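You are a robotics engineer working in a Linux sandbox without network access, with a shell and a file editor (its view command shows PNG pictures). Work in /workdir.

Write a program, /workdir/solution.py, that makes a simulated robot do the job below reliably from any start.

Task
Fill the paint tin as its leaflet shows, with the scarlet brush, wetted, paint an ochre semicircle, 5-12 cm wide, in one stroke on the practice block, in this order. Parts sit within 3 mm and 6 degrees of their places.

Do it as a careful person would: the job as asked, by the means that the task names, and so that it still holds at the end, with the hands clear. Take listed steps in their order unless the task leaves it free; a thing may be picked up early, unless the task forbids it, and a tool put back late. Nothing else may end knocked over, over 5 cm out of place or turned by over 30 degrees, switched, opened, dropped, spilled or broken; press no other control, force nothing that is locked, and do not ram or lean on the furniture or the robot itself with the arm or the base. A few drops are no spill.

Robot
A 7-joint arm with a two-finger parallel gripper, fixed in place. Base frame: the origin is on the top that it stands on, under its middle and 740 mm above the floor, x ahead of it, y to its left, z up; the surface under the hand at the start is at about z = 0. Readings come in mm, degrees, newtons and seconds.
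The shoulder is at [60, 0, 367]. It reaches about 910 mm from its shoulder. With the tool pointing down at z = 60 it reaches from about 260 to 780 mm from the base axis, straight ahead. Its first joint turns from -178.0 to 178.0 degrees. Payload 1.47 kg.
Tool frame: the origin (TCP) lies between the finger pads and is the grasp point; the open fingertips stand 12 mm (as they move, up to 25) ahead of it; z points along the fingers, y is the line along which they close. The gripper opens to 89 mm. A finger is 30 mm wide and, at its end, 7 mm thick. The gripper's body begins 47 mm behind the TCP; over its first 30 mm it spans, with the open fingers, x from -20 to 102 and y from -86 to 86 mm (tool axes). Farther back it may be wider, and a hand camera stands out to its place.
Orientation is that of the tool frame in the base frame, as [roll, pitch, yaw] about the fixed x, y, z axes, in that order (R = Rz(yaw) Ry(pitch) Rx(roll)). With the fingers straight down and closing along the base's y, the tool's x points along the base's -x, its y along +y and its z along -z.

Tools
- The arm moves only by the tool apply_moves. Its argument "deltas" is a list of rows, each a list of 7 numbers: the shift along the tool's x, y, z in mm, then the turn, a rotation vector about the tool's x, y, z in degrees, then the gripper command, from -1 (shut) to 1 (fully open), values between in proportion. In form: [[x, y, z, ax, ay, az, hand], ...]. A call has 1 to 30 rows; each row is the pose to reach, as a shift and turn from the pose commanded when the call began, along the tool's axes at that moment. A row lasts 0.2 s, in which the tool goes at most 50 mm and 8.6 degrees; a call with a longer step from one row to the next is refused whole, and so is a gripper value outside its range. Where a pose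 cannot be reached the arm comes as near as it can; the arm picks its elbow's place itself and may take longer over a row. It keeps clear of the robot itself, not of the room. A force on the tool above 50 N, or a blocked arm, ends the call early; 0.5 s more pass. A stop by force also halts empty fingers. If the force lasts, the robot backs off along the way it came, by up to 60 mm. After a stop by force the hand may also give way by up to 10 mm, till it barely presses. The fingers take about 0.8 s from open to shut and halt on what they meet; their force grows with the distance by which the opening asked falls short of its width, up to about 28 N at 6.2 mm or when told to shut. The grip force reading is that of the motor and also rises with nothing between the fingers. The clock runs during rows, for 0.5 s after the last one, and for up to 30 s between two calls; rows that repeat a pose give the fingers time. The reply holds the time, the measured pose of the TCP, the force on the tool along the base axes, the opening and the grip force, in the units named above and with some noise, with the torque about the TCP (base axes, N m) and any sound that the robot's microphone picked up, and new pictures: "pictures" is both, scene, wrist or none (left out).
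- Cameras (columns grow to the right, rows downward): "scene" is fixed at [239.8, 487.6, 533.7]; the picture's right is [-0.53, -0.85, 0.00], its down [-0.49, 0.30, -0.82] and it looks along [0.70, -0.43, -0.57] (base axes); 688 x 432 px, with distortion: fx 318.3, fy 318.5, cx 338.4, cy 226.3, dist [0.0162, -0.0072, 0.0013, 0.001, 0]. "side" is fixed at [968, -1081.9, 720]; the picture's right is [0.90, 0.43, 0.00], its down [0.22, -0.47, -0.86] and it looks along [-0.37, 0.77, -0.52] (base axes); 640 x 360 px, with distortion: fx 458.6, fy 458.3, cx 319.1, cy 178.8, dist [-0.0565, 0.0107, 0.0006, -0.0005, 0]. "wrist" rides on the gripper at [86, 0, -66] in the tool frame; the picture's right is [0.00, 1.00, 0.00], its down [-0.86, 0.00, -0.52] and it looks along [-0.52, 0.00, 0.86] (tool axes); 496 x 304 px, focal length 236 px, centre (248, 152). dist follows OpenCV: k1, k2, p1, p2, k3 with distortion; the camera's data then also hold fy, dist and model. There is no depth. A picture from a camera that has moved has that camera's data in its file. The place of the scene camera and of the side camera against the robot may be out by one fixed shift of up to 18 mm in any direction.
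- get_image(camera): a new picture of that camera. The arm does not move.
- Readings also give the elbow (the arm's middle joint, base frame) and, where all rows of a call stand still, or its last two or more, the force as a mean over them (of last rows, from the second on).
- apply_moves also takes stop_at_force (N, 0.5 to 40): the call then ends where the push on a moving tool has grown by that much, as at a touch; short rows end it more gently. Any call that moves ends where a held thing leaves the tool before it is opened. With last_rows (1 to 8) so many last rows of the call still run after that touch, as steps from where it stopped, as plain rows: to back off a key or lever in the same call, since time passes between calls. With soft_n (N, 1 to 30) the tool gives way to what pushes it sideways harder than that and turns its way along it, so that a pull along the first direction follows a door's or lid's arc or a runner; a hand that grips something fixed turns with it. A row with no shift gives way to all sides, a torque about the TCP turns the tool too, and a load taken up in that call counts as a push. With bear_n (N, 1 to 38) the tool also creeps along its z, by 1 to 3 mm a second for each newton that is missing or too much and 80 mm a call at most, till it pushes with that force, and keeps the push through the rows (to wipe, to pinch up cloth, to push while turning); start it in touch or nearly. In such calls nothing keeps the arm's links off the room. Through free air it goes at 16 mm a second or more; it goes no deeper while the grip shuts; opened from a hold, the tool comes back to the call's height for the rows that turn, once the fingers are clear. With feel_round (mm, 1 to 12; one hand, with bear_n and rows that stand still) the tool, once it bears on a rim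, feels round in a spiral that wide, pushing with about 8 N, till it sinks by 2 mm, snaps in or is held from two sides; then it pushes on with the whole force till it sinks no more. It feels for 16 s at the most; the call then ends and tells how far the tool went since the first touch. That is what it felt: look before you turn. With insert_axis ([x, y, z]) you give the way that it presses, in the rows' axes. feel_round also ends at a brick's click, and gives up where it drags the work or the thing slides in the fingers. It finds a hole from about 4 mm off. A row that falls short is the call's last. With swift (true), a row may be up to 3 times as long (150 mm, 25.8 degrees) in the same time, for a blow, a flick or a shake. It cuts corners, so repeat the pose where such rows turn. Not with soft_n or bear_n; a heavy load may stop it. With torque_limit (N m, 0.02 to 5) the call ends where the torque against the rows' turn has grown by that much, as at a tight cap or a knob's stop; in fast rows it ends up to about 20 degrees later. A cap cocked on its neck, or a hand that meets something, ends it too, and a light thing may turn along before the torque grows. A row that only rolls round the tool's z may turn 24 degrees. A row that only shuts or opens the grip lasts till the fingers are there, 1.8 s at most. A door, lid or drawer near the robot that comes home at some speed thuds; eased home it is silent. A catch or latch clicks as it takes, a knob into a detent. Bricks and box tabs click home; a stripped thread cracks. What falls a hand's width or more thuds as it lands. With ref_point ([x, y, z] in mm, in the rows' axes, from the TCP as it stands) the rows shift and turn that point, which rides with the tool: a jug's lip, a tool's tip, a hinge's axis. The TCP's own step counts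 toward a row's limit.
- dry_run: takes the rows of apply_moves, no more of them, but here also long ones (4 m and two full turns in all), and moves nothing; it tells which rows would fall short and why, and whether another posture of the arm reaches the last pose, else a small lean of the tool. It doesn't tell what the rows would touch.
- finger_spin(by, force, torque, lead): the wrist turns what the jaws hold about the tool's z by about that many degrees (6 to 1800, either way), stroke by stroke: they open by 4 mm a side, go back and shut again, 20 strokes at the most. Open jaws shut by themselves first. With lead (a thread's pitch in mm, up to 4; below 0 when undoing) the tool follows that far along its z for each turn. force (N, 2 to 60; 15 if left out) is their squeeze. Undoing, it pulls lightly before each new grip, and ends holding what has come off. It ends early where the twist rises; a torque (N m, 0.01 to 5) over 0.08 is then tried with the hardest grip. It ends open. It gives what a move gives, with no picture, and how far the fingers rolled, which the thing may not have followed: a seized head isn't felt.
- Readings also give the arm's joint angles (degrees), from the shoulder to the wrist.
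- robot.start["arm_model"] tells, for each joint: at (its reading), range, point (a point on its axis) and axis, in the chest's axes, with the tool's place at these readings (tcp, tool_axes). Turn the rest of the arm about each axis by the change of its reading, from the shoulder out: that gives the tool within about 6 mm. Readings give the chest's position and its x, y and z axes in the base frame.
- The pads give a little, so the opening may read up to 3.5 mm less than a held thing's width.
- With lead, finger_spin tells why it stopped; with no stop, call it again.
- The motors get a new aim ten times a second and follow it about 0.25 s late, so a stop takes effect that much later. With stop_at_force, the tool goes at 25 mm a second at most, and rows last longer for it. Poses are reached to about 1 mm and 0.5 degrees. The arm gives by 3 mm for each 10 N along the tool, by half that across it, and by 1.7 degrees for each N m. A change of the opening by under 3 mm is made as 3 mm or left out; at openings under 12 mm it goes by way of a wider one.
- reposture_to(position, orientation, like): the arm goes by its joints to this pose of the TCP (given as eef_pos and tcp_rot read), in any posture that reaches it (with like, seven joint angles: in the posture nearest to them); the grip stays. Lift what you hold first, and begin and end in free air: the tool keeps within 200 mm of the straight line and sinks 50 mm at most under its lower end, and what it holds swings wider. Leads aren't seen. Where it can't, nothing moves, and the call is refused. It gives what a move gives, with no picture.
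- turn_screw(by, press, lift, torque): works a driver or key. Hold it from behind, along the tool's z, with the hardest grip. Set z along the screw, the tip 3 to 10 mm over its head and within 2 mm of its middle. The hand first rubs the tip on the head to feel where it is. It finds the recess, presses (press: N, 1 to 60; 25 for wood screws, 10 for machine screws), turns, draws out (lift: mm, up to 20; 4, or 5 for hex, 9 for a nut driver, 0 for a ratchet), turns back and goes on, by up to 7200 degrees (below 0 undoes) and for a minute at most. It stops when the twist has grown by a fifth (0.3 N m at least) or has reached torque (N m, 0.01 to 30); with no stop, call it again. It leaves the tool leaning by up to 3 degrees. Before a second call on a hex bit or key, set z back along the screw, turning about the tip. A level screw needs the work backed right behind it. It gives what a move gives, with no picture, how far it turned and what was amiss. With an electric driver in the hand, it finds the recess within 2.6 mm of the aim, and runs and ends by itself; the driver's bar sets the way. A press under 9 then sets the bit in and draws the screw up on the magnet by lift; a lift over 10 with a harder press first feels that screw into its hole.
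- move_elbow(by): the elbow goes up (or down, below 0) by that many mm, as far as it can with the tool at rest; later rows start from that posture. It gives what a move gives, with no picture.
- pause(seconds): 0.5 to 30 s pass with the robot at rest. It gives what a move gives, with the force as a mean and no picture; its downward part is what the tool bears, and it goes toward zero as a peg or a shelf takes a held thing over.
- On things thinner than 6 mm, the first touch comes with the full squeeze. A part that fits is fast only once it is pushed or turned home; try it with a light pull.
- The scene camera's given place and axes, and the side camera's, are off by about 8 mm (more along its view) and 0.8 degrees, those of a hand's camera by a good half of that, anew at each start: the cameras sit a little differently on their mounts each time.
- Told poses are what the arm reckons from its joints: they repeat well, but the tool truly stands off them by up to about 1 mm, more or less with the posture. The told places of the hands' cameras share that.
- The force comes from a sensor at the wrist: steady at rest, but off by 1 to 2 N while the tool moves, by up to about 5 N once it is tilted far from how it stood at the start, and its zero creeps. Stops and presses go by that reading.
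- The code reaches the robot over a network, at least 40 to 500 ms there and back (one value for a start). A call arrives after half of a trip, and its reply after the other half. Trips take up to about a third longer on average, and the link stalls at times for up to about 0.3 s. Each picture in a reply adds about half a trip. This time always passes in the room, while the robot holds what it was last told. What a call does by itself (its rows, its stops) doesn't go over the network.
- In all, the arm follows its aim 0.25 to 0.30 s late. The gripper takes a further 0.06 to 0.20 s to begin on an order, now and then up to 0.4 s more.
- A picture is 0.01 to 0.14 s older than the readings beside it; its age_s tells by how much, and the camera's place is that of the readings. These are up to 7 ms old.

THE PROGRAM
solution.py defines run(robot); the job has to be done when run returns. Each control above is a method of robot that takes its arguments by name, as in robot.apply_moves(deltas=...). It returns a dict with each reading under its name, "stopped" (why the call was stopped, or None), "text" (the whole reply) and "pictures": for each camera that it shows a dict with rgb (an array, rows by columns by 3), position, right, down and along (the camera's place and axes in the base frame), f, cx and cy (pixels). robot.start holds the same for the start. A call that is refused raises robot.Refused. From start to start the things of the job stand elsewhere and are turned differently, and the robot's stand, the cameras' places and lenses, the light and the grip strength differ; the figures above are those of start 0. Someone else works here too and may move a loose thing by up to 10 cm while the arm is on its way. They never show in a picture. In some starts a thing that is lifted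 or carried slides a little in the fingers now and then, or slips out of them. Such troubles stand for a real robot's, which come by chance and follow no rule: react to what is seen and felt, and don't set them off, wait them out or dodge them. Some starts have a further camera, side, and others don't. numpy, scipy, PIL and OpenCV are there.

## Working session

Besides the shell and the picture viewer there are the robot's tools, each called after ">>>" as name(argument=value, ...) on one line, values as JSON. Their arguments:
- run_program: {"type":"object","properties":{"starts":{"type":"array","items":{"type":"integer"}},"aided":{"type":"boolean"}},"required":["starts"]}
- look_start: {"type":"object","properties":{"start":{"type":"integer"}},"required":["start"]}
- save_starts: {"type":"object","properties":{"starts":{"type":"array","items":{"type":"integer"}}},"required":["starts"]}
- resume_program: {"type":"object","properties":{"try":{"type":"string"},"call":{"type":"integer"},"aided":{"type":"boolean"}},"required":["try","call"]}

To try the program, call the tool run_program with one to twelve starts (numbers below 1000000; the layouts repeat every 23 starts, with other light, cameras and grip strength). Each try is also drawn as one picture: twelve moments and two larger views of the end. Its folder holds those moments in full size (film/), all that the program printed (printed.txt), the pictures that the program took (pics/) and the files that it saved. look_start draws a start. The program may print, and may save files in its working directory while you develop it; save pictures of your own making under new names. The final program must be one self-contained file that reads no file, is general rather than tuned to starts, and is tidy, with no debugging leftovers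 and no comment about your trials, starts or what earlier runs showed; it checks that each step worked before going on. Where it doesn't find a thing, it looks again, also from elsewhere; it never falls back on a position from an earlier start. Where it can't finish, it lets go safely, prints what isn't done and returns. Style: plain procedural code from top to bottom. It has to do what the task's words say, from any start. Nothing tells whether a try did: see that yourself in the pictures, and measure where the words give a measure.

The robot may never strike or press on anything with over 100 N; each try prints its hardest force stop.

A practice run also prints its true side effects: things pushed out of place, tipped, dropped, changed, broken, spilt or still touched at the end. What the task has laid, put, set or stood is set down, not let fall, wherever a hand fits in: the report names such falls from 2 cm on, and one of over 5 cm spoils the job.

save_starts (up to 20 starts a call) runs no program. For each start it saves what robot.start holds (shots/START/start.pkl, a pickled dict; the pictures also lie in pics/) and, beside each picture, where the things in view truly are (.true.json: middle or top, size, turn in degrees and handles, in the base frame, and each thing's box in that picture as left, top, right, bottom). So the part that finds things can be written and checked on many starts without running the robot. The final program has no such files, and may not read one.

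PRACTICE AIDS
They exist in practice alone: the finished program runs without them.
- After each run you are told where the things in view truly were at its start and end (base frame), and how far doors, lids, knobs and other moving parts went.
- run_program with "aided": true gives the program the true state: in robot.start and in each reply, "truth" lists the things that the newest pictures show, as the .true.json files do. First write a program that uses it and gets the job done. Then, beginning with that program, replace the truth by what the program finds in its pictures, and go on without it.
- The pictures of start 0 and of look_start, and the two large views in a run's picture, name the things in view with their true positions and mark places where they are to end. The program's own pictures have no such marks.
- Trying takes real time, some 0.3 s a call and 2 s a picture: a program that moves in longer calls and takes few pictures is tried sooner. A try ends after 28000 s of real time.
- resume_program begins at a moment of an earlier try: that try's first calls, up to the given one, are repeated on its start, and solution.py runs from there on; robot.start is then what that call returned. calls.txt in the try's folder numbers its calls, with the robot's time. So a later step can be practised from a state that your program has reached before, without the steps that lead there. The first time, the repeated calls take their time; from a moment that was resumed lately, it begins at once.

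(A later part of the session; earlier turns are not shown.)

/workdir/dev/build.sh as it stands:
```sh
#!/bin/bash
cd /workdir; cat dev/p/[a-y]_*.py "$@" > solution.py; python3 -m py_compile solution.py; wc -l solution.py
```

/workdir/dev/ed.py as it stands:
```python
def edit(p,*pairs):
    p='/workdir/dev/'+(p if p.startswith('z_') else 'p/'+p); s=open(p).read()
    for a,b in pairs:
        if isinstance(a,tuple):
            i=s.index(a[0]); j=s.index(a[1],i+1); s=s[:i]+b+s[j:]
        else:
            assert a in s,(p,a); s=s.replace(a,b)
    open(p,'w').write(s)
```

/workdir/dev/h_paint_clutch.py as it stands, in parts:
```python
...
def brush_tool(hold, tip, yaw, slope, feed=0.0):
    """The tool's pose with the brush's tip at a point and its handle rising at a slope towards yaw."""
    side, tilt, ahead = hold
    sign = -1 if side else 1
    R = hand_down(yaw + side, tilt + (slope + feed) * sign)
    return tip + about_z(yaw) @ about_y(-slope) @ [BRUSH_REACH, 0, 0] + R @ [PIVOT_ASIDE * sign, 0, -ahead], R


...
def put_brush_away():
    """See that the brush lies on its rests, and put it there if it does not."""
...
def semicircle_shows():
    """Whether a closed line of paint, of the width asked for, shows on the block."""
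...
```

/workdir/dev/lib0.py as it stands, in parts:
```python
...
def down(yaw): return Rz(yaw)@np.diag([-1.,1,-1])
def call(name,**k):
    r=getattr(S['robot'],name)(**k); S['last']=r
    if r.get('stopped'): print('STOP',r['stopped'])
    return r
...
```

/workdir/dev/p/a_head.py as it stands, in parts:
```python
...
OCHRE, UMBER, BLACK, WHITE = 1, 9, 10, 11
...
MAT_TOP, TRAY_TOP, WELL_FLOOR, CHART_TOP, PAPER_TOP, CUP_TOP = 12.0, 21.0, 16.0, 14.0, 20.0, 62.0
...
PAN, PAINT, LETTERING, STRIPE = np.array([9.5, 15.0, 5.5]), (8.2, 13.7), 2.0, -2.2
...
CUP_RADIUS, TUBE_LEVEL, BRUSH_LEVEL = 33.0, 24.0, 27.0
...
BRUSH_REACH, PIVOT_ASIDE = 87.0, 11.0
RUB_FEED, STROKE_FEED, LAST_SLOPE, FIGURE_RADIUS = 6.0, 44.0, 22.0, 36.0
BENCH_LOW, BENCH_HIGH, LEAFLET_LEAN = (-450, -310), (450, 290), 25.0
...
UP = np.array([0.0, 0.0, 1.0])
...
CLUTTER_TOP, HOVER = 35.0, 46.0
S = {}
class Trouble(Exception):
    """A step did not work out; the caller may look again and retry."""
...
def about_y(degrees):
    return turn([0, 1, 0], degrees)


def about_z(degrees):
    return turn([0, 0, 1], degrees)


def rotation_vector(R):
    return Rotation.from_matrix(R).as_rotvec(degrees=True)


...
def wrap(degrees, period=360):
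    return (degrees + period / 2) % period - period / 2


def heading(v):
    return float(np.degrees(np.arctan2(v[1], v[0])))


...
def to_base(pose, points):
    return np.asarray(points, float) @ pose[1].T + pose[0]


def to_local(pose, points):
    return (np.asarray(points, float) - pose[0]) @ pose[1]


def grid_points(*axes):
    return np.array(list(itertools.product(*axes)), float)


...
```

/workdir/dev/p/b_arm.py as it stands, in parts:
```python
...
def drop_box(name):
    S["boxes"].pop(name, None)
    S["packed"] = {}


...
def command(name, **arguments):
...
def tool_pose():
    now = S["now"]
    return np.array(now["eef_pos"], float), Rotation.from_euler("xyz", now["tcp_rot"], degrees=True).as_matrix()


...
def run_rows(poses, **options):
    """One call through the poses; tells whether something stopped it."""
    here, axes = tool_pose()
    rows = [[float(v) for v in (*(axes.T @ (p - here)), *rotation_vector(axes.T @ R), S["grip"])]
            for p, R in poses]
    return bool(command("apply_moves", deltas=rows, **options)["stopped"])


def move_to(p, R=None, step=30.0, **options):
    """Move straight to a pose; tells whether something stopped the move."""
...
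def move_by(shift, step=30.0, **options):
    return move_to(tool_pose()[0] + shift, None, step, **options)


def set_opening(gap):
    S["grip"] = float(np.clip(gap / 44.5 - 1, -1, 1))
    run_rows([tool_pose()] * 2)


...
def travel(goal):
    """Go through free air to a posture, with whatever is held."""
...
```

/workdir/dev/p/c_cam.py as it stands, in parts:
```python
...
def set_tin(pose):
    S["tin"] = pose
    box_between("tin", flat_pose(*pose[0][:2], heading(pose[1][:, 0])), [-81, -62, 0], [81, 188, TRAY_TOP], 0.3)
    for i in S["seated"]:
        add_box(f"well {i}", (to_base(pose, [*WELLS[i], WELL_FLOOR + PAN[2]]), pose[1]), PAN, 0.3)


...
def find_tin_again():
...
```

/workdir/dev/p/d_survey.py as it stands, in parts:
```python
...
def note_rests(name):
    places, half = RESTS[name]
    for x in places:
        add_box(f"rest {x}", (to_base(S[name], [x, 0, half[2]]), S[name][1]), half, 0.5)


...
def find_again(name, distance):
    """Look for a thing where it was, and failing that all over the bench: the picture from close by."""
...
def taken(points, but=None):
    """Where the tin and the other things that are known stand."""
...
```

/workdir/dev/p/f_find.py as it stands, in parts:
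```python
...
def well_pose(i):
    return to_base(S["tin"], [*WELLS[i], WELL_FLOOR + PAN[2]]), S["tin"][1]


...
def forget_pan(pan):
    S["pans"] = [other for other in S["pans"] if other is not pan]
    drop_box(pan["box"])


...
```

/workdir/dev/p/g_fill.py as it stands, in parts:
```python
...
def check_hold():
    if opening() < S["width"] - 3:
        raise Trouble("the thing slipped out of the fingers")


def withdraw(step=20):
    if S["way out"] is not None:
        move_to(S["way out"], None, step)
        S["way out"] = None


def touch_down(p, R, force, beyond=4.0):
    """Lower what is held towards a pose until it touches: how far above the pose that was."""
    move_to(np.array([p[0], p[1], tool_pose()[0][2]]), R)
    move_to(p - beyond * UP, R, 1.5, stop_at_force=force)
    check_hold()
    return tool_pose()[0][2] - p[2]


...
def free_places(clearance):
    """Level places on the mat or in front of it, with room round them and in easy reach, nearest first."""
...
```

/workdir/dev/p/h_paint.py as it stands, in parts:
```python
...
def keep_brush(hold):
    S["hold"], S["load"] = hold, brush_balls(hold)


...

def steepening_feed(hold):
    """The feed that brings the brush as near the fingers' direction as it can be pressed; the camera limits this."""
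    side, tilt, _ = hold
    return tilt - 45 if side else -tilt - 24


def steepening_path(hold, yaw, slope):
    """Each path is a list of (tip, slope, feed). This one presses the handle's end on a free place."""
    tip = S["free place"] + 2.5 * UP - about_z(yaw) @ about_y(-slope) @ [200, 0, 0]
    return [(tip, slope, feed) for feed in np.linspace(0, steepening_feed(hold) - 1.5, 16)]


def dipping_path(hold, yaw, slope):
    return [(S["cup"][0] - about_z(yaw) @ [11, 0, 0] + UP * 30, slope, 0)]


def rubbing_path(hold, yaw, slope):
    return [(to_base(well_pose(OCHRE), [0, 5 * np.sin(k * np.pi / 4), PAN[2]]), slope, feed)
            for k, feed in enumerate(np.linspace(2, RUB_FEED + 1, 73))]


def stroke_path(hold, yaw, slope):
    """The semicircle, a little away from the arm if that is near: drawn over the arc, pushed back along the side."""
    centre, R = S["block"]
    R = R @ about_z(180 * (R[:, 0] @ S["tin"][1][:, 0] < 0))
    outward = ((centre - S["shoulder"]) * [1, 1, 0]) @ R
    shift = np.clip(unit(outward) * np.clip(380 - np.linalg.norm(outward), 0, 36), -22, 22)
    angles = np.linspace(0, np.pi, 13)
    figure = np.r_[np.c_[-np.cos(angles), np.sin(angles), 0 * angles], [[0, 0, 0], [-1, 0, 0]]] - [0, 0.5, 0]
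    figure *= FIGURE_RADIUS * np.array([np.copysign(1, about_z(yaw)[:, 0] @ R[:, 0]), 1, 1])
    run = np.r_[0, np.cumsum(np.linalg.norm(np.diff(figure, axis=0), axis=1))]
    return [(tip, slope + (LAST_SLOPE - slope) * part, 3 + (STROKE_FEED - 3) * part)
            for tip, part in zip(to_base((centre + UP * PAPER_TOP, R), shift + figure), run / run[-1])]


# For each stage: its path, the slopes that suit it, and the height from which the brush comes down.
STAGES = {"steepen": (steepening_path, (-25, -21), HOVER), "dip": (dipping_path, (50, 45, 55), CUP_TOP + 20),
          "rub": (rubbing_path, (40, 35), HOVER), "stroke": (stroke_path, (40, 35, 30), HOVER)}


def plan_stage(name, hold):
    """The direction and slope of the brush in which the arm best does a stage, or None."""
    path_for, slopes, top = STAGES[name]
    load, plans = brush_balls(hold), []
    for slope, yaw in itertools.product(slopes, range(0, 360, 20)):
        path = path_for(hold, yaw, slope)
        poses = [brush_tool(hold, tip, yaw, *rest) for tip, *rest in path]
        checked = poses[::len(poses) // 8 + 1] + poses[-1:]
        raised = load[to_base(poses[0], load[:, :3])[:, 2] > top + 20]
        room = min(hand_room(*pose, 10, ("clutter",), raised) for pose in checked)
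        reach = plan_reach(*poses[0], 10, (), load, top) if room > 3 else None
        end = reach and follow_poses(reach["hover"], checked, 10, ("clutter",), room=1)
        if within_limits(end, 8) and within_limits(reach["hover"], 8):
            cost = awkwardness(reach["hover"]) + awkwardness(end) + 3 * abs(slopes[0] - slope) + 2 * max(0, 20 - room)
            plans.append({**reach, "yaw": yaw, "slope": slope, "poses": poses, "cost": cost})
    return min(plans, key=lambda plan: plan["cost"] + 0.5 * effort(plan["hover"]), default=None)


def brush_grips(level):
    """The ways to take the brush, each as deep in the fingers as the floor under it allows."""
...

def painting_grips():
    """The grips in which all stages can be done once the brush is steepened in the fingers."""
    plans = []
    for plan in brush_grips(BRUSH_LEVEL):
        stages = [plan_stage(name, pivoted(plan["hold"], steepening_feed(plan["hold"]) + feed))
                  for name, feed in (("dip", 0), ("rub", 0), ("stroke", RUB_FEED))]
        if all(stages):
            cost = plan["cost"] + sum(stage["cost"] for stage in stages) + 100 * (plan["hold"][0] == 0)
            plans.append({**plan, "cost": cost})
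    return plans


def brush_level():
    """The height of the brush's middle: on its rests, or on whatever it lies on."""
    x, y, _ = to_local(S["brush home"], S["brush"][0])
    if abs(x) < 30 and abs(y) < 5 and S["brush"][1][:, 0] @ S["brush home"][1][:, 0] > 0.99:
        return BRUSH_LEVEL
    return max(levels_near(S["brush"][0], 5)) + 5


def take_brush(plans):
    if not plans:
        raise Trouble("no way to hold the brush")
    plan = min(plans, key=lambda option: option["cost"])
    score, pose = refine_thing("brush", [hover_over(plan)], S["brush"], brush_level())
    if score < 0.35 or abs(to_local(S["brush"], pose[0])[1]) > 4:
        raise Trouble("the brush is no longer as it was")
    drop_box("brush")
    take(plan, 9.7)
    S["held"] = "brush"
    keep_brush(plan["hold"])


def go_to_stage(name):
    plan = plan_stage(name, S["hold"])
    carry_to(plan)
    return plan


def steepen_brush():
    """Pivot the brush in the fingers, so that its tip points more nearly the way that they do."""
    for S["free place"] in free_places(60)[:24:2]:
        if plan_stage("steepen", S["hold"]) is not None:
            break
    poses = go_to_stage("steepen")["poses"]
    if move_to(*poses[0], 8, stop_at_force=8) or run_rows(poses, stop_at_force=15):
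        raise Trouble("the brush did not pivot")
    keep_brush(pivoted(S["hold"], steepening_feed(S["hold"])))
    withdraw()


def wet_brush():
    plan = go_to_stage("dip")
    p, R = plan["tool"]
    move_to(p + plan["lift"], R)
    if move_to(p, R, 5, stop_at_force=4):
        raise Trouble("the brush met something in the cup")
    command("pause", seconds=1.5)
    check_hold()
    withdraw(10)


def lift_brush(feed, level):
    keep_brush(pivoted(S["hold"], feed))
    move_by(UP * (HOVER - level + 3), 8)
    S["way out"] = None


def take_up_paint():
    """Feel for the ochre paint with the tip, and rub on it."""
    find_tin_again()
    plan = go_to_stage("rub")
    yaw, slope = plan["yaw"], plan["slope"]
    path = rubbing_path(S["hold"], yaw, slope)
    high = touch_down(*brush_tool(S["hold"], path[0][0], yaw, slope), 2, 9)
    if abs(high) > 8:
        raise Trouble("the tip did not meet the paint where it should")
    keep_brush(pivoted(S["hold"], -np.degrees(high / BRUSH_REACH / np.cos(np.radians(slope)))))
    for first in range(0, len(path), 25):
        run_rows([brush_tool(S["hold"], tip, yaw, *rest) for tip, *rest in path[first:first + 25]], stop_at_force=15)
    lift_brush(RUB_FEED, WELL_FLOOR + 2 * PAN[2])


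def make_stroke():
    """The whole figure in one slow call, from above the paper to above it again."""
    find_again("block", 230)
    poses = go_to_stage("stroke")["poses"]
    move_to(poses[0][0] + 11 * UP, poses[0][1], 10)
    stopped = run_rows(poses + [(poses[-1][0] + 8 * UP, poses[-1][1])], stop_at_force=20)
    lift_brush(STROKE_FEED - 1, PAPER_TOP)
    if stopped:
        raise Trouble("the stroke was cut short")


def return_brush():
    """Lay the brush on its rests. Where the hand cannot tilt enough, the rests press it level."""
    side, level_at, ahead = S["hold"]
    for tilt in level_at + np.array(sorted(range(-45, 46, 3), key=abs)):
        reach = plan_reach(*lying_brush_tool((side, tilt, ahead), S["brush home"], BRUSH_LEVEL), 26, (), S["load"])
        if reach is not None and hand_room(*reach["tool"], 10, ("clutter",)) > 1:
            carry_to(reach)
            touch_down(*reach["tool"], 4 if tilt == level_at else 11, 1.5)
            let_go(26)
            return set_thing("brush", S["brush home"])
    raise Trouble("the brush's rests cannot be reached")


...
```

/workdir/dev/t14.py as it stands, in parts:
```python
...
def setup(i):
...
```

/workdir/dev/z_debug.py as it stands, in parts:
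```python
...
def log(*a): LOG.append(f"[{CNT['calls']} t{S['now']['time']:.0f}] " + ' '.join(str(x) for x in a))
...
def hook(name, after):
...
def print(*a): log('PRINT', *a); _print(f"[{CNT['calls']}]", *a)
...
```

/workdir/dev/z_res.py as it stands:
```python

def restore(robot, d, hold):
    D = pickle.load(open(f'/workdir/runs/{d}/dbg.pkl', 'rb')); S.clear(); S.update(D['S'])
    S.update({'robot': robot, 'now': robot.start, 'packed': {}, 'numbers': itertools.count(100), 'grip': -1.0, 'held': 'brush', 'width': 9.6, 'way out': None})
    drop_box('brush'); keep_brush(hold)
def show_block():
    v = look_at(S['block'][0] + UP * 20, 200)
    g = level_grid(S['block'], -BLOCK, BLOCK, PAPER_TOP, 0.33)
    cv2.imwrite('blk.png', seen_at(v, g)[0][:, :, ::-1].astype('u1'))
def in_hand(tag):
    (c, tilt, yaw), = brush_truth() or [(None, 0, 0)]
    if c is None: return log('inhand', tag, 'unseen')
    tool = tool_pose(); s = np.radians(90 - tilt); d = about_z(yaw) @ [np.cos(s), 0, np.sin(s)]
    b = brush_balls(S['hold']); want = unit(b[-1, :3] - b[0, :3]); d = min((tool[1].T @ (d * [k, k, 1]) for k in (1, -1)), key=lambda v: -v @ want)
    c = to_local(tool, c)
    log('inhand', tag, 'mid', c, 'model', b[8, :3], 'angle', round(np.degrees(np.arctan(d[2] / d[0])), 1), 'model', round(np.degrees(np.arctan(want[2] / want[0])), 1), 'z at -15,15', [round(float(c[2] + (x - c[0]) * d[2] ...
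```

```bash
cd /workdir && cat > /tmp/e1.py <<'E'
exec(open('/workdir/dev/ed.py').read())
edit('a_head.py',('RUB_FEED, STROKE_FEED, LAST_SLOPE, FIGURE_RADIUS = 6.0, 44.0, 22.0, 36.0','STEEPENED, BRACED, FIGURE_RADIUS = 45.0, 58.0, 36.0'))
edit('h_paint.py',
(('def steepening_feed(hold)','def plan_stage'),'''def steepening_path(hold, yaw, slope):
    """Each path is a list of (tip, slope, feed). This one presses the handle's end on a free place."""
    tip = S["free place"] + 2.5 * UP - about_z(yaw) @ about_y(-slope) @ [200, 0, 0]
    return [(tip, slope, feed) for feed in np.linspace(0, hold[1] - STEEPENED - 1.5, 16)]


def bracing_path(hold, yaw, slope):
    return [(S["free place"] - UP, slope, feed) for feed in np.linspace(0, hold[1] - BRACED - 10, 16)]


def dipping_path(hold, yaw, slope):
    return [(S["cup"][0] - about_z(yaw) @ [20 * np.cos(np.radians(slope)), 0, 0] + UP * 30, slope, 0)]


def rubbing_path(hold, yaw, slope):
    return [(to_base(well_pose(OCHRE), [0, 5 * np.sin(k * np.pi / 4), PAN[2]]), slope, 0) for k in range(25)]


def stroke_path(hold, yaw, slope):
    """The semicircle: its arc, and its straight side back to where it began."""
    centre, R = S["block"]
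    R = R @ about_z(180 * (R[:, 0] @ S["tin"][1][:, 0] < 0))
    angles = np.linspace(0, np.pi, 19)
    figure = np.r_[np.c_[-np.cos(angles), np.sin(angles), 0 * angles], grid_points((0.5, 0, -0.5, -1), (0,), (0,))]
    return [(tip, slope, 0) for tip in to_base((centre + UP * PAPER_TOP, R), FIGURE_RADIUS * (figure - [0, 0.5, 0]))]


def levelling_path(hold, yaw, slope):
    """With its tip on the paint, the brush is pivoted back to how it was taken."""
    paint = to_base(well_pose(OCHRE), UP * PAN[2])
    return [(paint, slope + (22 - slope) * t, (hold[1] + 2 - S["taken at"]) * t) for t in np.linspace(0, 1, 20)]


# For each stage: its path, the slopes that suit it, and the height from which the brush comes down.
STAGES = {"steepen": (steepening_path, (-25, -21), HOVER), "brace": (bracing_path, (110, 106), HOVER),
          "dip": (dipping_path, (70, 60, 80), CUP_TOP + 20), "rub": (rubbing_path, (105,), HOVER),
          "stroke": (stroke_path, (105,), HOVER), "level": (levelling_path, (45, 35), HOVER)}


'''),
(('def painting_grips','def brush_level'),'''def painting_grips():
    """The grips that have the camera towards the tip, from where the brush can be braced."""
    return [plan for plan in brush_grips(BRUSH_LEVEL) if plan["hold"][0] == 180]


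'''),
('''    keep_brush(plan["hold"])

''','''    S["taken at"] = plan["hold"][1]
    keep_brush(plan["hold"])

'''),
(('def steepen_brush','def wet_brush'),'''def go_to_free_place(name):
    for S["free place"] in free_places(60)[:30:2]:
        if plan_stage(name, S["hold"]) is not None:
            break
    return go_to_stage(name)["poses"]


def pivoted_to(tilt):
    keep_brush((S["hold"][0], tilt, S["hold"][2]))


def steepen_brush():
    """Pivot the brush in the fingers, so that its tip points more nearly the way that they do."""
    poses = go_to_free_place("steepen")
    if move_to(*poses[0], 8, stop_at_force=8) or run_rows(poses, stop_at_force=15):
        raise Trouble("the brush did not pivot")
    pivoted_to(STEEPENED)
    withdraw()


def upward_force():
    return float(S["now"]["wrist_force"][2])


def bear_down(p, R, force):
    """Lower the tip in short steps until it presses with a force."""
    move_to(p + 7 * UP, R, 10)
    run_rows([tool_pose()] * 2)
    free, axes = upward_force(), tool_pose()[1]
    for _ in range(16):
        missing = force - (upward_force() - free)
        if missing < 1.5:
            return axes
        run_rows([(tool_pose()[0] - UP * min(missing / 4, 1.5), tool_pose()[1])] * 3)
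    raise Trouble("the tip met nothing")


def run_from_here(poses, axes, **options):
    """Go through poses as steps from the first, which keeps the push that the tip has there."""
    rows = [[float(v) for v in (*(axes.T @ (p - poses[0][0])), *rotation_vector(poses[0][1].T @ R), S["grip"])]
            for p, R in poses[1:]]
    return bool(command("apply_moves", deltas=rows, **options)["stopped"])


def lift_brush():
    move_by(UP * (S["way out"] - tool_pose()[0]), 8)
    S["way out"] = None
    check_hold()


def brace_brush():
    """Lean the brush past upright on its tip, and roll the hand until the handle rests against it."""
    poses = go_to_free_place("brace")
    if not run_from_here(poses, bear_down(*poses[0], 4), stop_at_force=12):
        raise Trouble("the brush's handle did not come to rest")
    pivoted_to(BRACED)
    lift_brush()


'''),
(('def lift_brush(feed','def return_brush'),'''def take_up_paint():
    find_tin_again()
    poses = go_to_stage("rub")["poses"]
    axes = bear_down(*poses[0], 5)
    for _ in range(3):
        run_from_here(poses, axes, stop_at_force=15)
    lift_brush()


def make_stroke():
    """The whole figure in one slow call."""
    find_again("block", 230)
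    poses = go_to_stage("stroke")["poses"]
    stopped = run_from_here(poses, bear_down(*poses[0], 8), stop_at_force=20)
    lift_brush()
    if stopped:
        raise Trouble("the stroke was cut short")


def level_brush():
    poses = go_to_stage("level")["poses"]
    touch_down(*poses[0], 2, 9)
    run_from_here(poses, tool_pose()[1], stop_at_force=15)
    pivoted_to(S["taken at"])
    move_by(UP * (HOVER - CHART_TOP), 8)
    S["way out"] = None


'''),
('''    steepen_brush()
    wet_brush()''','''    steepen_brush()
    brace_brush()
    wet_brush()'''),
('''    make_stroke()
    return_brush()''','''    make_stroke()
    level_brush()
    return_brush()'''))
E
python3 /tmp/e1.py; dev/build.sh dev/z_debug.py; cat > dev/t17.py <<'E'
__name__='x'; exec(open('dev/t14.py').read())
for i in map(int,sys.argv[1:]):
    setup(i); t=time.time()
    for p in list(S['pans']): forget_pan(p)
    S['seated']=set(range(12)); set_tin(S['tin']); drop_box('tube'); note_rests('brush'); S['brush home']=S['brush']; out=[]
    try:
        plan=min(painting_grips(),key=lambda p:p["cost"]); out.append(f"hold {np.round(plan['hold']).tolist()} j4 {plan['hover'][3]:.0f}"); set_opening(30); travel(plan['hover']); drop_box('brush'); set_opening(10); S['width']=0; keep_brush(plan['hold']); S['taken at']=plan['hold'][1]
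        steepen_brush(); out.append(f"steep {to_local(S['tin'],S['free place']).round()[:2]}")
        run_rows(go_to_free_place('brace')); pivoted_to(BRACED); lift_brush(); out.append(f"brace {to_local(S['tin'],S['free place']).round()[:2]}")
        for n in list(STAGES)[2:]:
            p=go_to_stage(n); out.append(f"{n} y{wrap(p['yaw']-heading(S['tin'][1][:,0])):.0f} s{p['slope']} c{p['cost']:.0f}")
            run_rows(p['poses']); lift_brush()
        pivoted_to(S['taken at']); move_by(UP*25); return_brush(); out.append(f"ret {np.degrees(np.arccos(-tool_pose()[1][2,2])):.0f}")
    except Trouble as e: out.append(str(e))
    print(i,round(time.time()-t),' | '.join(out))
E
head -5 dev/t14.py | cut -c1-200; (python3 dev/t17.py 0 1 2 3 4 5 6 7 8 9 10 11 > /tmp/a.txt 2>&1 &  python3 dev/t17.py 12 13 14 15 16 17 18 19 20 21 22 > /tmp/b.txt 2>&1; wait); cat /tmp/a.txt /tmp/b.txt
```

```text
2133 solution.py
exec(open('dev/off.py').read()); exec(open('dev/fake.py').read())
# planning with true poses
def setup(i):
    T,tin=fake(i); r=S['robot']; begin(r); set_tin(tin); room_obstacles(); keep_above(CLUTTER_TOP)
    S['mat']=(to_base(tin,[0,75,0]),tin[1]); S['mat half']=np.array([400,160.]); box_between('mat',S['mat'],[-400,-160,0],[400,160,12],.5); leaflet_box(tin,-220,220,266)
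0 5 hold [180.0, -19.0, 13.0] j4 65 | steep [ 100. -145.] | brace [  20. -145.] | dip y-155 s70 c0 | rub y-155 s105 c1 | stroke y-75 s105 c16 | level y-155 s45 c11 | ret 19
1 5 hold [180.0, -22.0, 13.0] j4 58 | steep [ 100. -145.] | brace [  20. -145.] | dip y140 s70 c4 | rub y-160 s105 c3 | stroke y100 s105 c19 | level y-140 s45 c8 | ret 22
2 5 hold [180.0, -22.0, 13.0] j4 58 | steep [ 100. -145.] | brace [  20. -145.] | dip y140 s70 c4 | rub y-160 s105 c3 | stroke y100 s105 c19 | level y-140 s45 c8 | ret 22
3 7 hold [180.0, 0.0, 13.0] j4 167 | steep [ -40. -145.] | brace [  -0. -145.] | dip y-50 s70 c1 | rub y-30 s105 c0 | stroke y-30 s105 c1 | level y-150 s45 c25 | ret 0
4 5 hold [180.0, 0.0, 13.0] j4 165 | steep [  20. -145.] | brace [  40. -145.] | dip y-49 s70 c0 | rub y11 s105 c6 | stroke y-29 s105 c0 | level y-149 s45 c19 | ret 0
5 5 hold [180.0, 0.0, 13.0] j4 167 | steep [ -40. -145.] | brace [  -0. -145.] | dip y-50 s70 c1 | rub y-30 s105 c0 | stroke y-30 s105 c1 | level y-150 s45 c25 | ret 0
6 4 hold [180.0, 0.0, 13.0] j4 162 | steep [320. 175.] | brace [320. 175.] | dip y-66 s70 c0 | rub y-26 s105 c2 | stroke y-46 s105 c1 | level y-166 s45 c25 | ret 0
7 5 hold [180.0, -22.0, 13.0] j4 58 | steep [ 100. -145.] | brace [  20. -145.] | dip y140 s70 c4 | rub y-160 s105 c3 | stroke y100 s105 c19 | level y-140 s45 c8 | ret 22
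8 5 hold [180.0, 0.0, 13.0] j4 165 | steep [280. 175.] | brace [280. 175.] | dip y-64 s70 c0 | rub y-24 s105 c2 | stroke y-44 s105 c0 | level y-164 s45 c26 | ret 0
9 5 hold [180.0, 0.0, 13.0] j4 170 | steep [ -60. -145.] | brace [ -40. -145.] | dip y-70 s70 c1 | rub y-30 s105 c0 | stroke y-50 s105 c1 | level y-150 s45 c31 | ret 0
10 6 hold [180.0, 0.0, 13.0] j4 166 | steep [  60. -145.] | brace [  60. -145.] | dip y-44 s70 c0 | rub y16 s105 c7 | stroke y-24 s105 c0 | level y-164 s45 c18 | ret 0
11 5 hold [180.0, 0.0, 13.0] j4 166 | steep [280. 175.] | brace [280. 175.] | dip y-65 s70 c0 | rub y-25 s105 c1 | stroke y-45 s105 c0 | level y-165 s45 c26 | ret 0
12 5 hold [180.0, -22.0, 13.0] j4 59 | steep [ 100. -145.] | brace [  40. -145.] | dip y165 s70 c4 | rub y-155 s105 c1 | stroke y85 s105 c22 | level y-155 s45 c7 | ret 22
13 6 hold [180.0, 0.0, 13.0] j4 167 | steep [ -40. -145.] | brace [  -0. -145.] | dip y-50 s70 c1 | rub y-30 s105 c0 | stroke y-30 s105 c1 | level y-150 s45 c25 | ret 0
14 5 hold [180.0, 0.0, 13.0] j4 164 | steep [280. 175.] | brace [280. 175.] | dip y-50 s70 c0 | rub y10 s105 c7 | stroke y-30 s105 c0 | level y-150 s45 c20 | ret 0
15 5 hold [180.0, 0.0, 13.0] j4 165 | steep [280. 175.] | brace [280. 175.] | dip y-51 s70 c1 | rub y-31 s105 c0 | stroke y-51 s105 c1 | level y-151 s45 c25 | ret 0
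16 5 hold [180.0, 0.0, 13.0] j4 170 | steep [ -60. -145.] | brace [ -40. -145.] | dip y-70 s70 c1 | rub y-30 s105 c0 | stroke y-50 s105 c1 | level y-150 s45 c31 | ret 0
17 4 hold [180.0, -22.0, 13.0] j4 59 | steep [ 100. -145.] | brace [  40. -145.] | dip y165 s70 c4 | rub y-155 s105 c1 | stroke y85 s105 c22 | level y-155 s45 c7 | ret 22
18 4 hold [180.0, -22.0, 13.0] j4 46 | steep [ 100. -145.] | brace [  40. -145.] | dip y60 s70 c3 | rub y-180 s105 c6 | stroke y-60 s105 c19 | level y-140 s45 c8 | ret 22
19 4 hold [180.0, 0.0, 13.0] j4 169 | steep [ -20. -145.] | brace [  -0. -145.] | dip y-48 s70 c1 | rub y-28 s105 c0 | stroke y-28 s105 c1 | level y-148 s45 c26 | ret 0
20 5 hold [180.0, 0.0, 13.0] j4 164 | steep [280. 175.] | brace [280. 175.] | dip y-65 s70 c1 | rub y-25 s105 c1 | stroke y-45 s105 c1 | level y-165 s45 c20 | ret 0
21 5 hold [180.0, 0.0, 13.0] j4 170 | steep [ -60. -145.] | brace [ -40. -145.] | dip y-70 s70 c1 | rub y-30 s105 c0 | stroke y-50 s105 c1 | level y-150 s45 c31 | ret 0
22 5 hold [180.0, -22.0, 13.0] j4 58 | steep [ 100. -145.] | brace [  20. -145.] | dip y140 s70 c4 | rub y-160 s105 c3 | stroke y100 s105 c19 | level y-140 s45 c8 | ret 22
```

```bash
cd /workdir && cat > dev/z_e.py <<'E'

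hook('bear_down', lambda r, p, R, f: log('bear', f, 'above', tool_pose()[0] - p, S['now']['wrist_force']))
hook('run_from_here', lambda r, poses, ax, **k: log('from_here', r, S['now']['wrist_force'], 'turned', rotation_vector(poses[0][1].T @ tool_pose()[1]), tool_pose()[0] - poses[-1][0]))
def _run(robot):
    restore(robot, '028_start4', (180, 45, 13.2)); S['taken at'] = 0
    in_hand('steepened')
    brace_brush(); in_hand('braced')
    poses = go_to_free_place('brace')
    yaw = heading(poses[0][1][:, 1]) + 90 + 180
    p, R = brush_tool(S['hold'], S['free place'], yaw, 105); log('yawcheck', rotation_vector(R.T @ poses[0][1]))
    axes = bear_down(p, R, 8)
    for d in [(12, 0), (12, 0), (0, 12), (0, 12), (-12, 0), (-12, 0), (-12, 0), (0, -12), (0, -12), (12, 0)]:
        run_from_here([(p, R)] + [(p + about_z(yaw) @ [*d, 0], R)] * 1, axes, stop_at_force=20)
    lift_brush(); in_hand('dragged')
    wet_brush(); take_up_paint(); in_hand('rubbed'); make_stroke(); in_hand('stroked')
    level_brush(); in_hand('levelled'); return_brush(); semicircle_shows(); put_brush_away()
E
dev/build.sh dev/z_debug.py dev/z_res.py dev/z_e.py
```

```text
2165 solution.py
```

>>> resume_program(try="028_start4", call=452, aided=true)

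```text
start 4: the program ran to its end; ended at 1300 s after 111 calls; force stops 0; side effects: none; picture: runs/029_start4/film.png
truly, at the start (base frame, mm): studio paint tin middle [227.0, 415.0, 17.0], turned -91.0 degrees; lemon yellow whole pan middle [150.0, 785.0, 18.0], turned 30.0 degrees; yellow ochre whole pan middle [212.0, 551.0, 18.0], turned 108.0 degrees; orange whole pan middle [431.0, 302.0, 18.0], turned -9.0 degrees; cadmium red whole pan middle [276.0, 562.0, 18.0], turned 91.0 degrees; rose whole pan middle [147.0, 558.0, 18.0], turned 40.0 degrees; violet whole pan middle [253.0, 784.0, 18.0], turned -153.0 degrees; cobalt blue whole pan middle [416.0, 664.0, 18.0], turned 107.0 degrees; turquoise whole pan middle [130.0, 707.0, 10.0], turned 166.0 degrees; sap green whole pan middle [244.0, 687.0, 18.0], turned 178.0 degrees; burnt umber whole pan middle [224.0, 600.0, 18.0], turned -64.0 degrees; lamp black whole pan middle [131.0, 502.0, 12.0], turned -51.0 degrees; chinese white whole pan middle [447.0, 559.0, 18.0], turned -12.0 degrees; travel brush tube middle [380.0, 613.0, 24.0], turned -91.0 degrees; scarlet brush middle [313.0, 139.0, 27.0], turned 89.0 degrees; practice block middle [214.0, 210.0, 16.0], turned -91.0 degrees
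truly, at the end (base frame, mm): studio paint tin middle [227.0, 415.0, 17.0], turned -91.0 degrees; lemon yellow whole pan middle [264.0, 473.0, 22.0], turned 89.0 degrees; yellow ochre whole pan middle [263.0, 451.0, 22.0], turned 89.0 degrees; orange whole pan middle [263.0, 426.0, 22.0], turned 90.0 degrees; cadmium red whole pan middle [263.0, 402.0, 22.0], turned -91.0 degrees; rose whole pan middle [263.0, 379.0, 22.0], turned -91.0 degrees; violet whole pan middle [262.0, 355.0, 22.0], turned -91.0 degrees; cobalt blue whole pan middle [218.0, 474.0, 22.0], turned 89.0 degrees; turquoise whole pan middle [218.0, 451.0, 22.0], turned 89.0 degrees; sap green whole pan middle [218.0, 427.0, 22.0], turned -91.0 degrees; burnt umber whole pan middle [217.0, 403.0, 22.0], turned 89.0 degrees; lamp black whole pan middle [217.0, 379.0, 22.0], turned -91.0 degrees; chinese white whole pan middle [217.0, 355.0, 22.0], turned 89.0 degrees; travel brush tube middle [181.0, 414.0, 20.0], turned -91.0 degrees; scarlet brush middle [314.0, 133.0, 27.0], turned 90.0 degrees; practice block middle [214.0, 210.0, 16.0], turned -91.0 degrees
real 230 cpu 9 calls 105 looks 4
```

```bash
cd /workdir; cut -c1-220 runs/029_start4/log.txt
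```

```text
[0 t1066] inhand steepened mid [2.3 0.2 0.1] model [1.8 0.  4. ] angle 45.6 model 45.0 z at -15,15 [-17.7, 13.0] 9.7
[2 t1074] stage brace 260 110 1 [ 83.  62.   1.  64.   4. 118.   4.] [180.0, 45.0, 13.2]
[14 t1094] bear 4 above [ 0.   0.5 -0.6] [2.7, 1.4, 1.4]
[15 t1097] from_here True [2.5, 0.8, 0.8] turned [ 0.4 10.7 -0.1] [ 0.1 -0.7  0.5]
[16 t1099] inhand braced mid [ 3.8  0.8 -0.2] model [4.1 0.  2.2] angle 52.8 model 58.0 z at -15,15 [-25.0, 14.5] 9.7
[17 t1103] stage brace 260 110 1 [ 84.  56.   1.  69.   3. 107.   4.] [180.0, 58.0, 13.2]
[17 t1103] yawcheck [-0. -5. -0.]
[27 t1120] bear 8 above [ 0.2  0.6 -0.3] [2.4, 0.5, 5.5]
[28 t1121] from_here False [2.7, 2.6, 6.6] turned [ 0.1  0.7 -0. ] [0.5 2.6 0.5]
[29 t1123] from_here False [2.7, 1.4, 7.5] turned [ 0.1  0.7 -0. ] [-1.5 -9.7 -0.1]
[30 t1124] from_here False [-2.3, 1.1, 6.4] turned [ 0.7  0.4 -1. ] [ -6.6 -21.7  -0.4]
[31 t1126] from_here False [-1.9, 1.4, 6.1] turned [ 0.6  0.5 -1. ] [  4.1 -23.5  -1. ]
[32 t1127] from_here False [-0.6, -1.1, 7.1] turned [ 0.4 -0.3 -0.6] [ 17.4 -28.2  -0.4]
[33 t1129] from_here False [0.3, 0.7, 5.1] turned [ 0.4 -0.  -0.5] [ 19.7 -15.9  -0.9]
[34 t1130] from_here False [0.8, -2.1, 5.4] turned [ 0.2 -0.7 -0.3] [22.3 -6.1 -2. ]
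[35 t1132] from_here False [5.3, -0.4, 4.4] turned [-0.4 -0.1  0.5] [28.3  7.5 -1.9]
[36 t1133] from_here False [5.7, 0.8, 3.8] turned [-0.4  0.2  0.5] [17.2  9.7 -2. ]
[37 t1135] from_here False [4.7, 1.7, 4.0] turned [-0.2  0.6  0.3] [ 4.3 13.5 -1.1]
[38 t1137] inhand dragged mid [ 0.3 -0.6  0.3] model [4.1 0.  2.2] angle 46.2 model 58.0 z at -15,15 [-15.7, 15.6] 10.0
[40 t1142] stage dip 220 70 0 [ 41.   4.   0. 137.   0.  51.   1.] [180.0, 58.0, 13.2]
[42 t1147]   down err(tool) [0.2 0.  0. ] rot [ 0.  -0.1  0.1] 
[50 t1164] stage rub 280 105 6 [ 78.  60.  -3.  59. -16. 104. -23.] [180.0, 58.0, 13.2]
[61 t1182] bear 5 above [-0.3  1.3 -1.5] [2.4, 0.9, 3.2]
[62 t1188] from_here False [1.6, 1.1, 3.5] turned [ 0.4  0.2 -0. ] [-1.5  1.2 -1.7]
[63 t1194] from_here False [1.7, 1.3, 1.7] turned [ 0.4  0.2 -0. ] [-1.9  0.7 -1.8]
[64 t1200] from_here False [1.9, 1.0, 1.7] turned [ 0.3  0.2 -0. ] [-1.6  0.9 -1.8]
[65 t1201] inhand rubbed mid [ 0.9 -0.1 -0.4] model [4.1 0.  2.2] angle 47.1 model 58.0 z at -15,15 [-17.6, 14.7] 10.0
[69 t1210] found block [204.4  -9.8  -0.3] -90.8 v1 | practice block d[-0.6 -0.6 16. ] tilt 0 yaw -91.0
[71 t1216] stage stroke 240 105 0 [ 61.  26.   0. 119.   0.  82.   0.] [180.0, 58.0, 13.2]
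[82 t1234] bear 8 above [ 0.7  1.7 -1.6] [3.2, 1.1, 7.4]
[83 t1243] from_here False [2.7, 0.9, -1.7] turned [ 0.4 -0.1  0. ] [-0.3  0.2 -4.5]
[84 t1245] inhand stroked mid [-4.8 -0.2  4.1] model [4.1 0.  2.2] angle 56.9 model 58.0 z at -15,15 [-11.6, 34.4] 10.0
[87 t1253] stage level 120 45 19 [ 77.  37.  -2. 101. -10.  52. 142.] [180.0, 58.0, 13.2]
[89 t1259]   down err(tool) [0.8 0.2 0.3] rot [-0.1  0.1  0.3] 
[89 t1259] touch -9.13 [1.6, 1.1, -1.5] 10.0
[90 t1264] from_here False [0.7, 0.1, 0.8] turned [ -0.1 -36.5   0.1] [ 0.6 -0.8 -7.8]
[91 t1266] inhand levelled mid [-6.3  0.1 14.9] model [-2.   0.  13.2] angle -5.8 model -0.0 z at -15,15 [15.8, 12.7] 9.7
[97 t1282]   down err(tool) [ 0.9  0.9 -1.4] rot [ 0.1 -0.1  0.1] 
[97 t1282] touch -0.1 [0.1, 1.4, 1.2] 9.7
[103 t1294] found block [204.4  -9.8  -0.3] -90.8 v2 | practice block d[-0.6 -0.6 16. ] tilt 0 yaw -91.0
[103 t1294] painted False v2
[105 t1300] found brush [280.   91.1  -0.3] -90.8 v3 | scarlet brush d[-0.5 -0.7 27. ] tilt 91 yaw 90.0
```

View /workdir/runs/029_start4/blk.png

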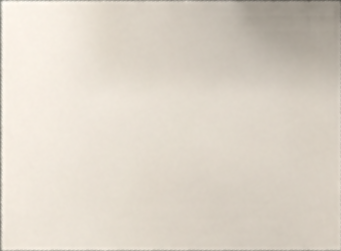

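```bash
cd /workdir && ls runs/029_start4 runs/029_start4/film runs/029_start4/pics | head -60; python3 - <<'E'
import cv2,glob,numpy as np
f=sorted(glob.glob('/workdir/runs/029_start4/pics/*wrist.png'))
ims=[cv2.imread(x) for x in f]
print(f)
while len(ims)%3: ims.append(ims[0]*0)
cv2.imwrite('/workdir/v/a.png',np.vstack([np.hstack(ims[i:i+3]) for i in range(0,len(ims),3)]))
E
```

```text
runs/029_start4:
blk.png
calls.txt
dbg.pkl
film
film.png
log.txt
pics
printed.txt
solution.py

runs/029_start4/film:
00_0s.png
01_36s.png
02_88s.png
03_127s.png
04_197s.png
05_315s.png
06_441s.png
07_682s.png
08_801s.png
09_937s.png
10_1162s.png
11_1300s.png

runs/029_start4/pics:
510_wrist.json
510_wrist.png
527_wrist.json
527_wrist.png
551_wrist.json
551_wrist.png
560_wrist.json
560_wrist.png
580_wrist.json
580_wrist.png
584_wrist.json
584_wrist.png
601_wrist.json
601_wrist.png
609_wrist.json
609_wrist.png
622_wrist.json
622_wrist.png
624_wrist.json
624_wrist.png
['/workdir/runs/029_start4/pics/510_wrist.png', '/workdir/runs/029_start4/pics/527_wrist.png', '/workdir/runs/029_start4/pics/551_wrist.png', '/workdir/runs/029_start4/pics/560_wrist.png', '/workdir/runs/029_start4/pics/580_wrist.png', '/workdir/runs/029_start4/pics/584_wrist.png', '/workdir/runs/029_start4/pics/601_wrist.png', '/workdir/runs/029_start4/pics/609_wrist.png', '/workdir/runs/029_start4/pics/622_wrist.png', '/workdir/runs/029_start4/pics/624_wrist.png']
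```

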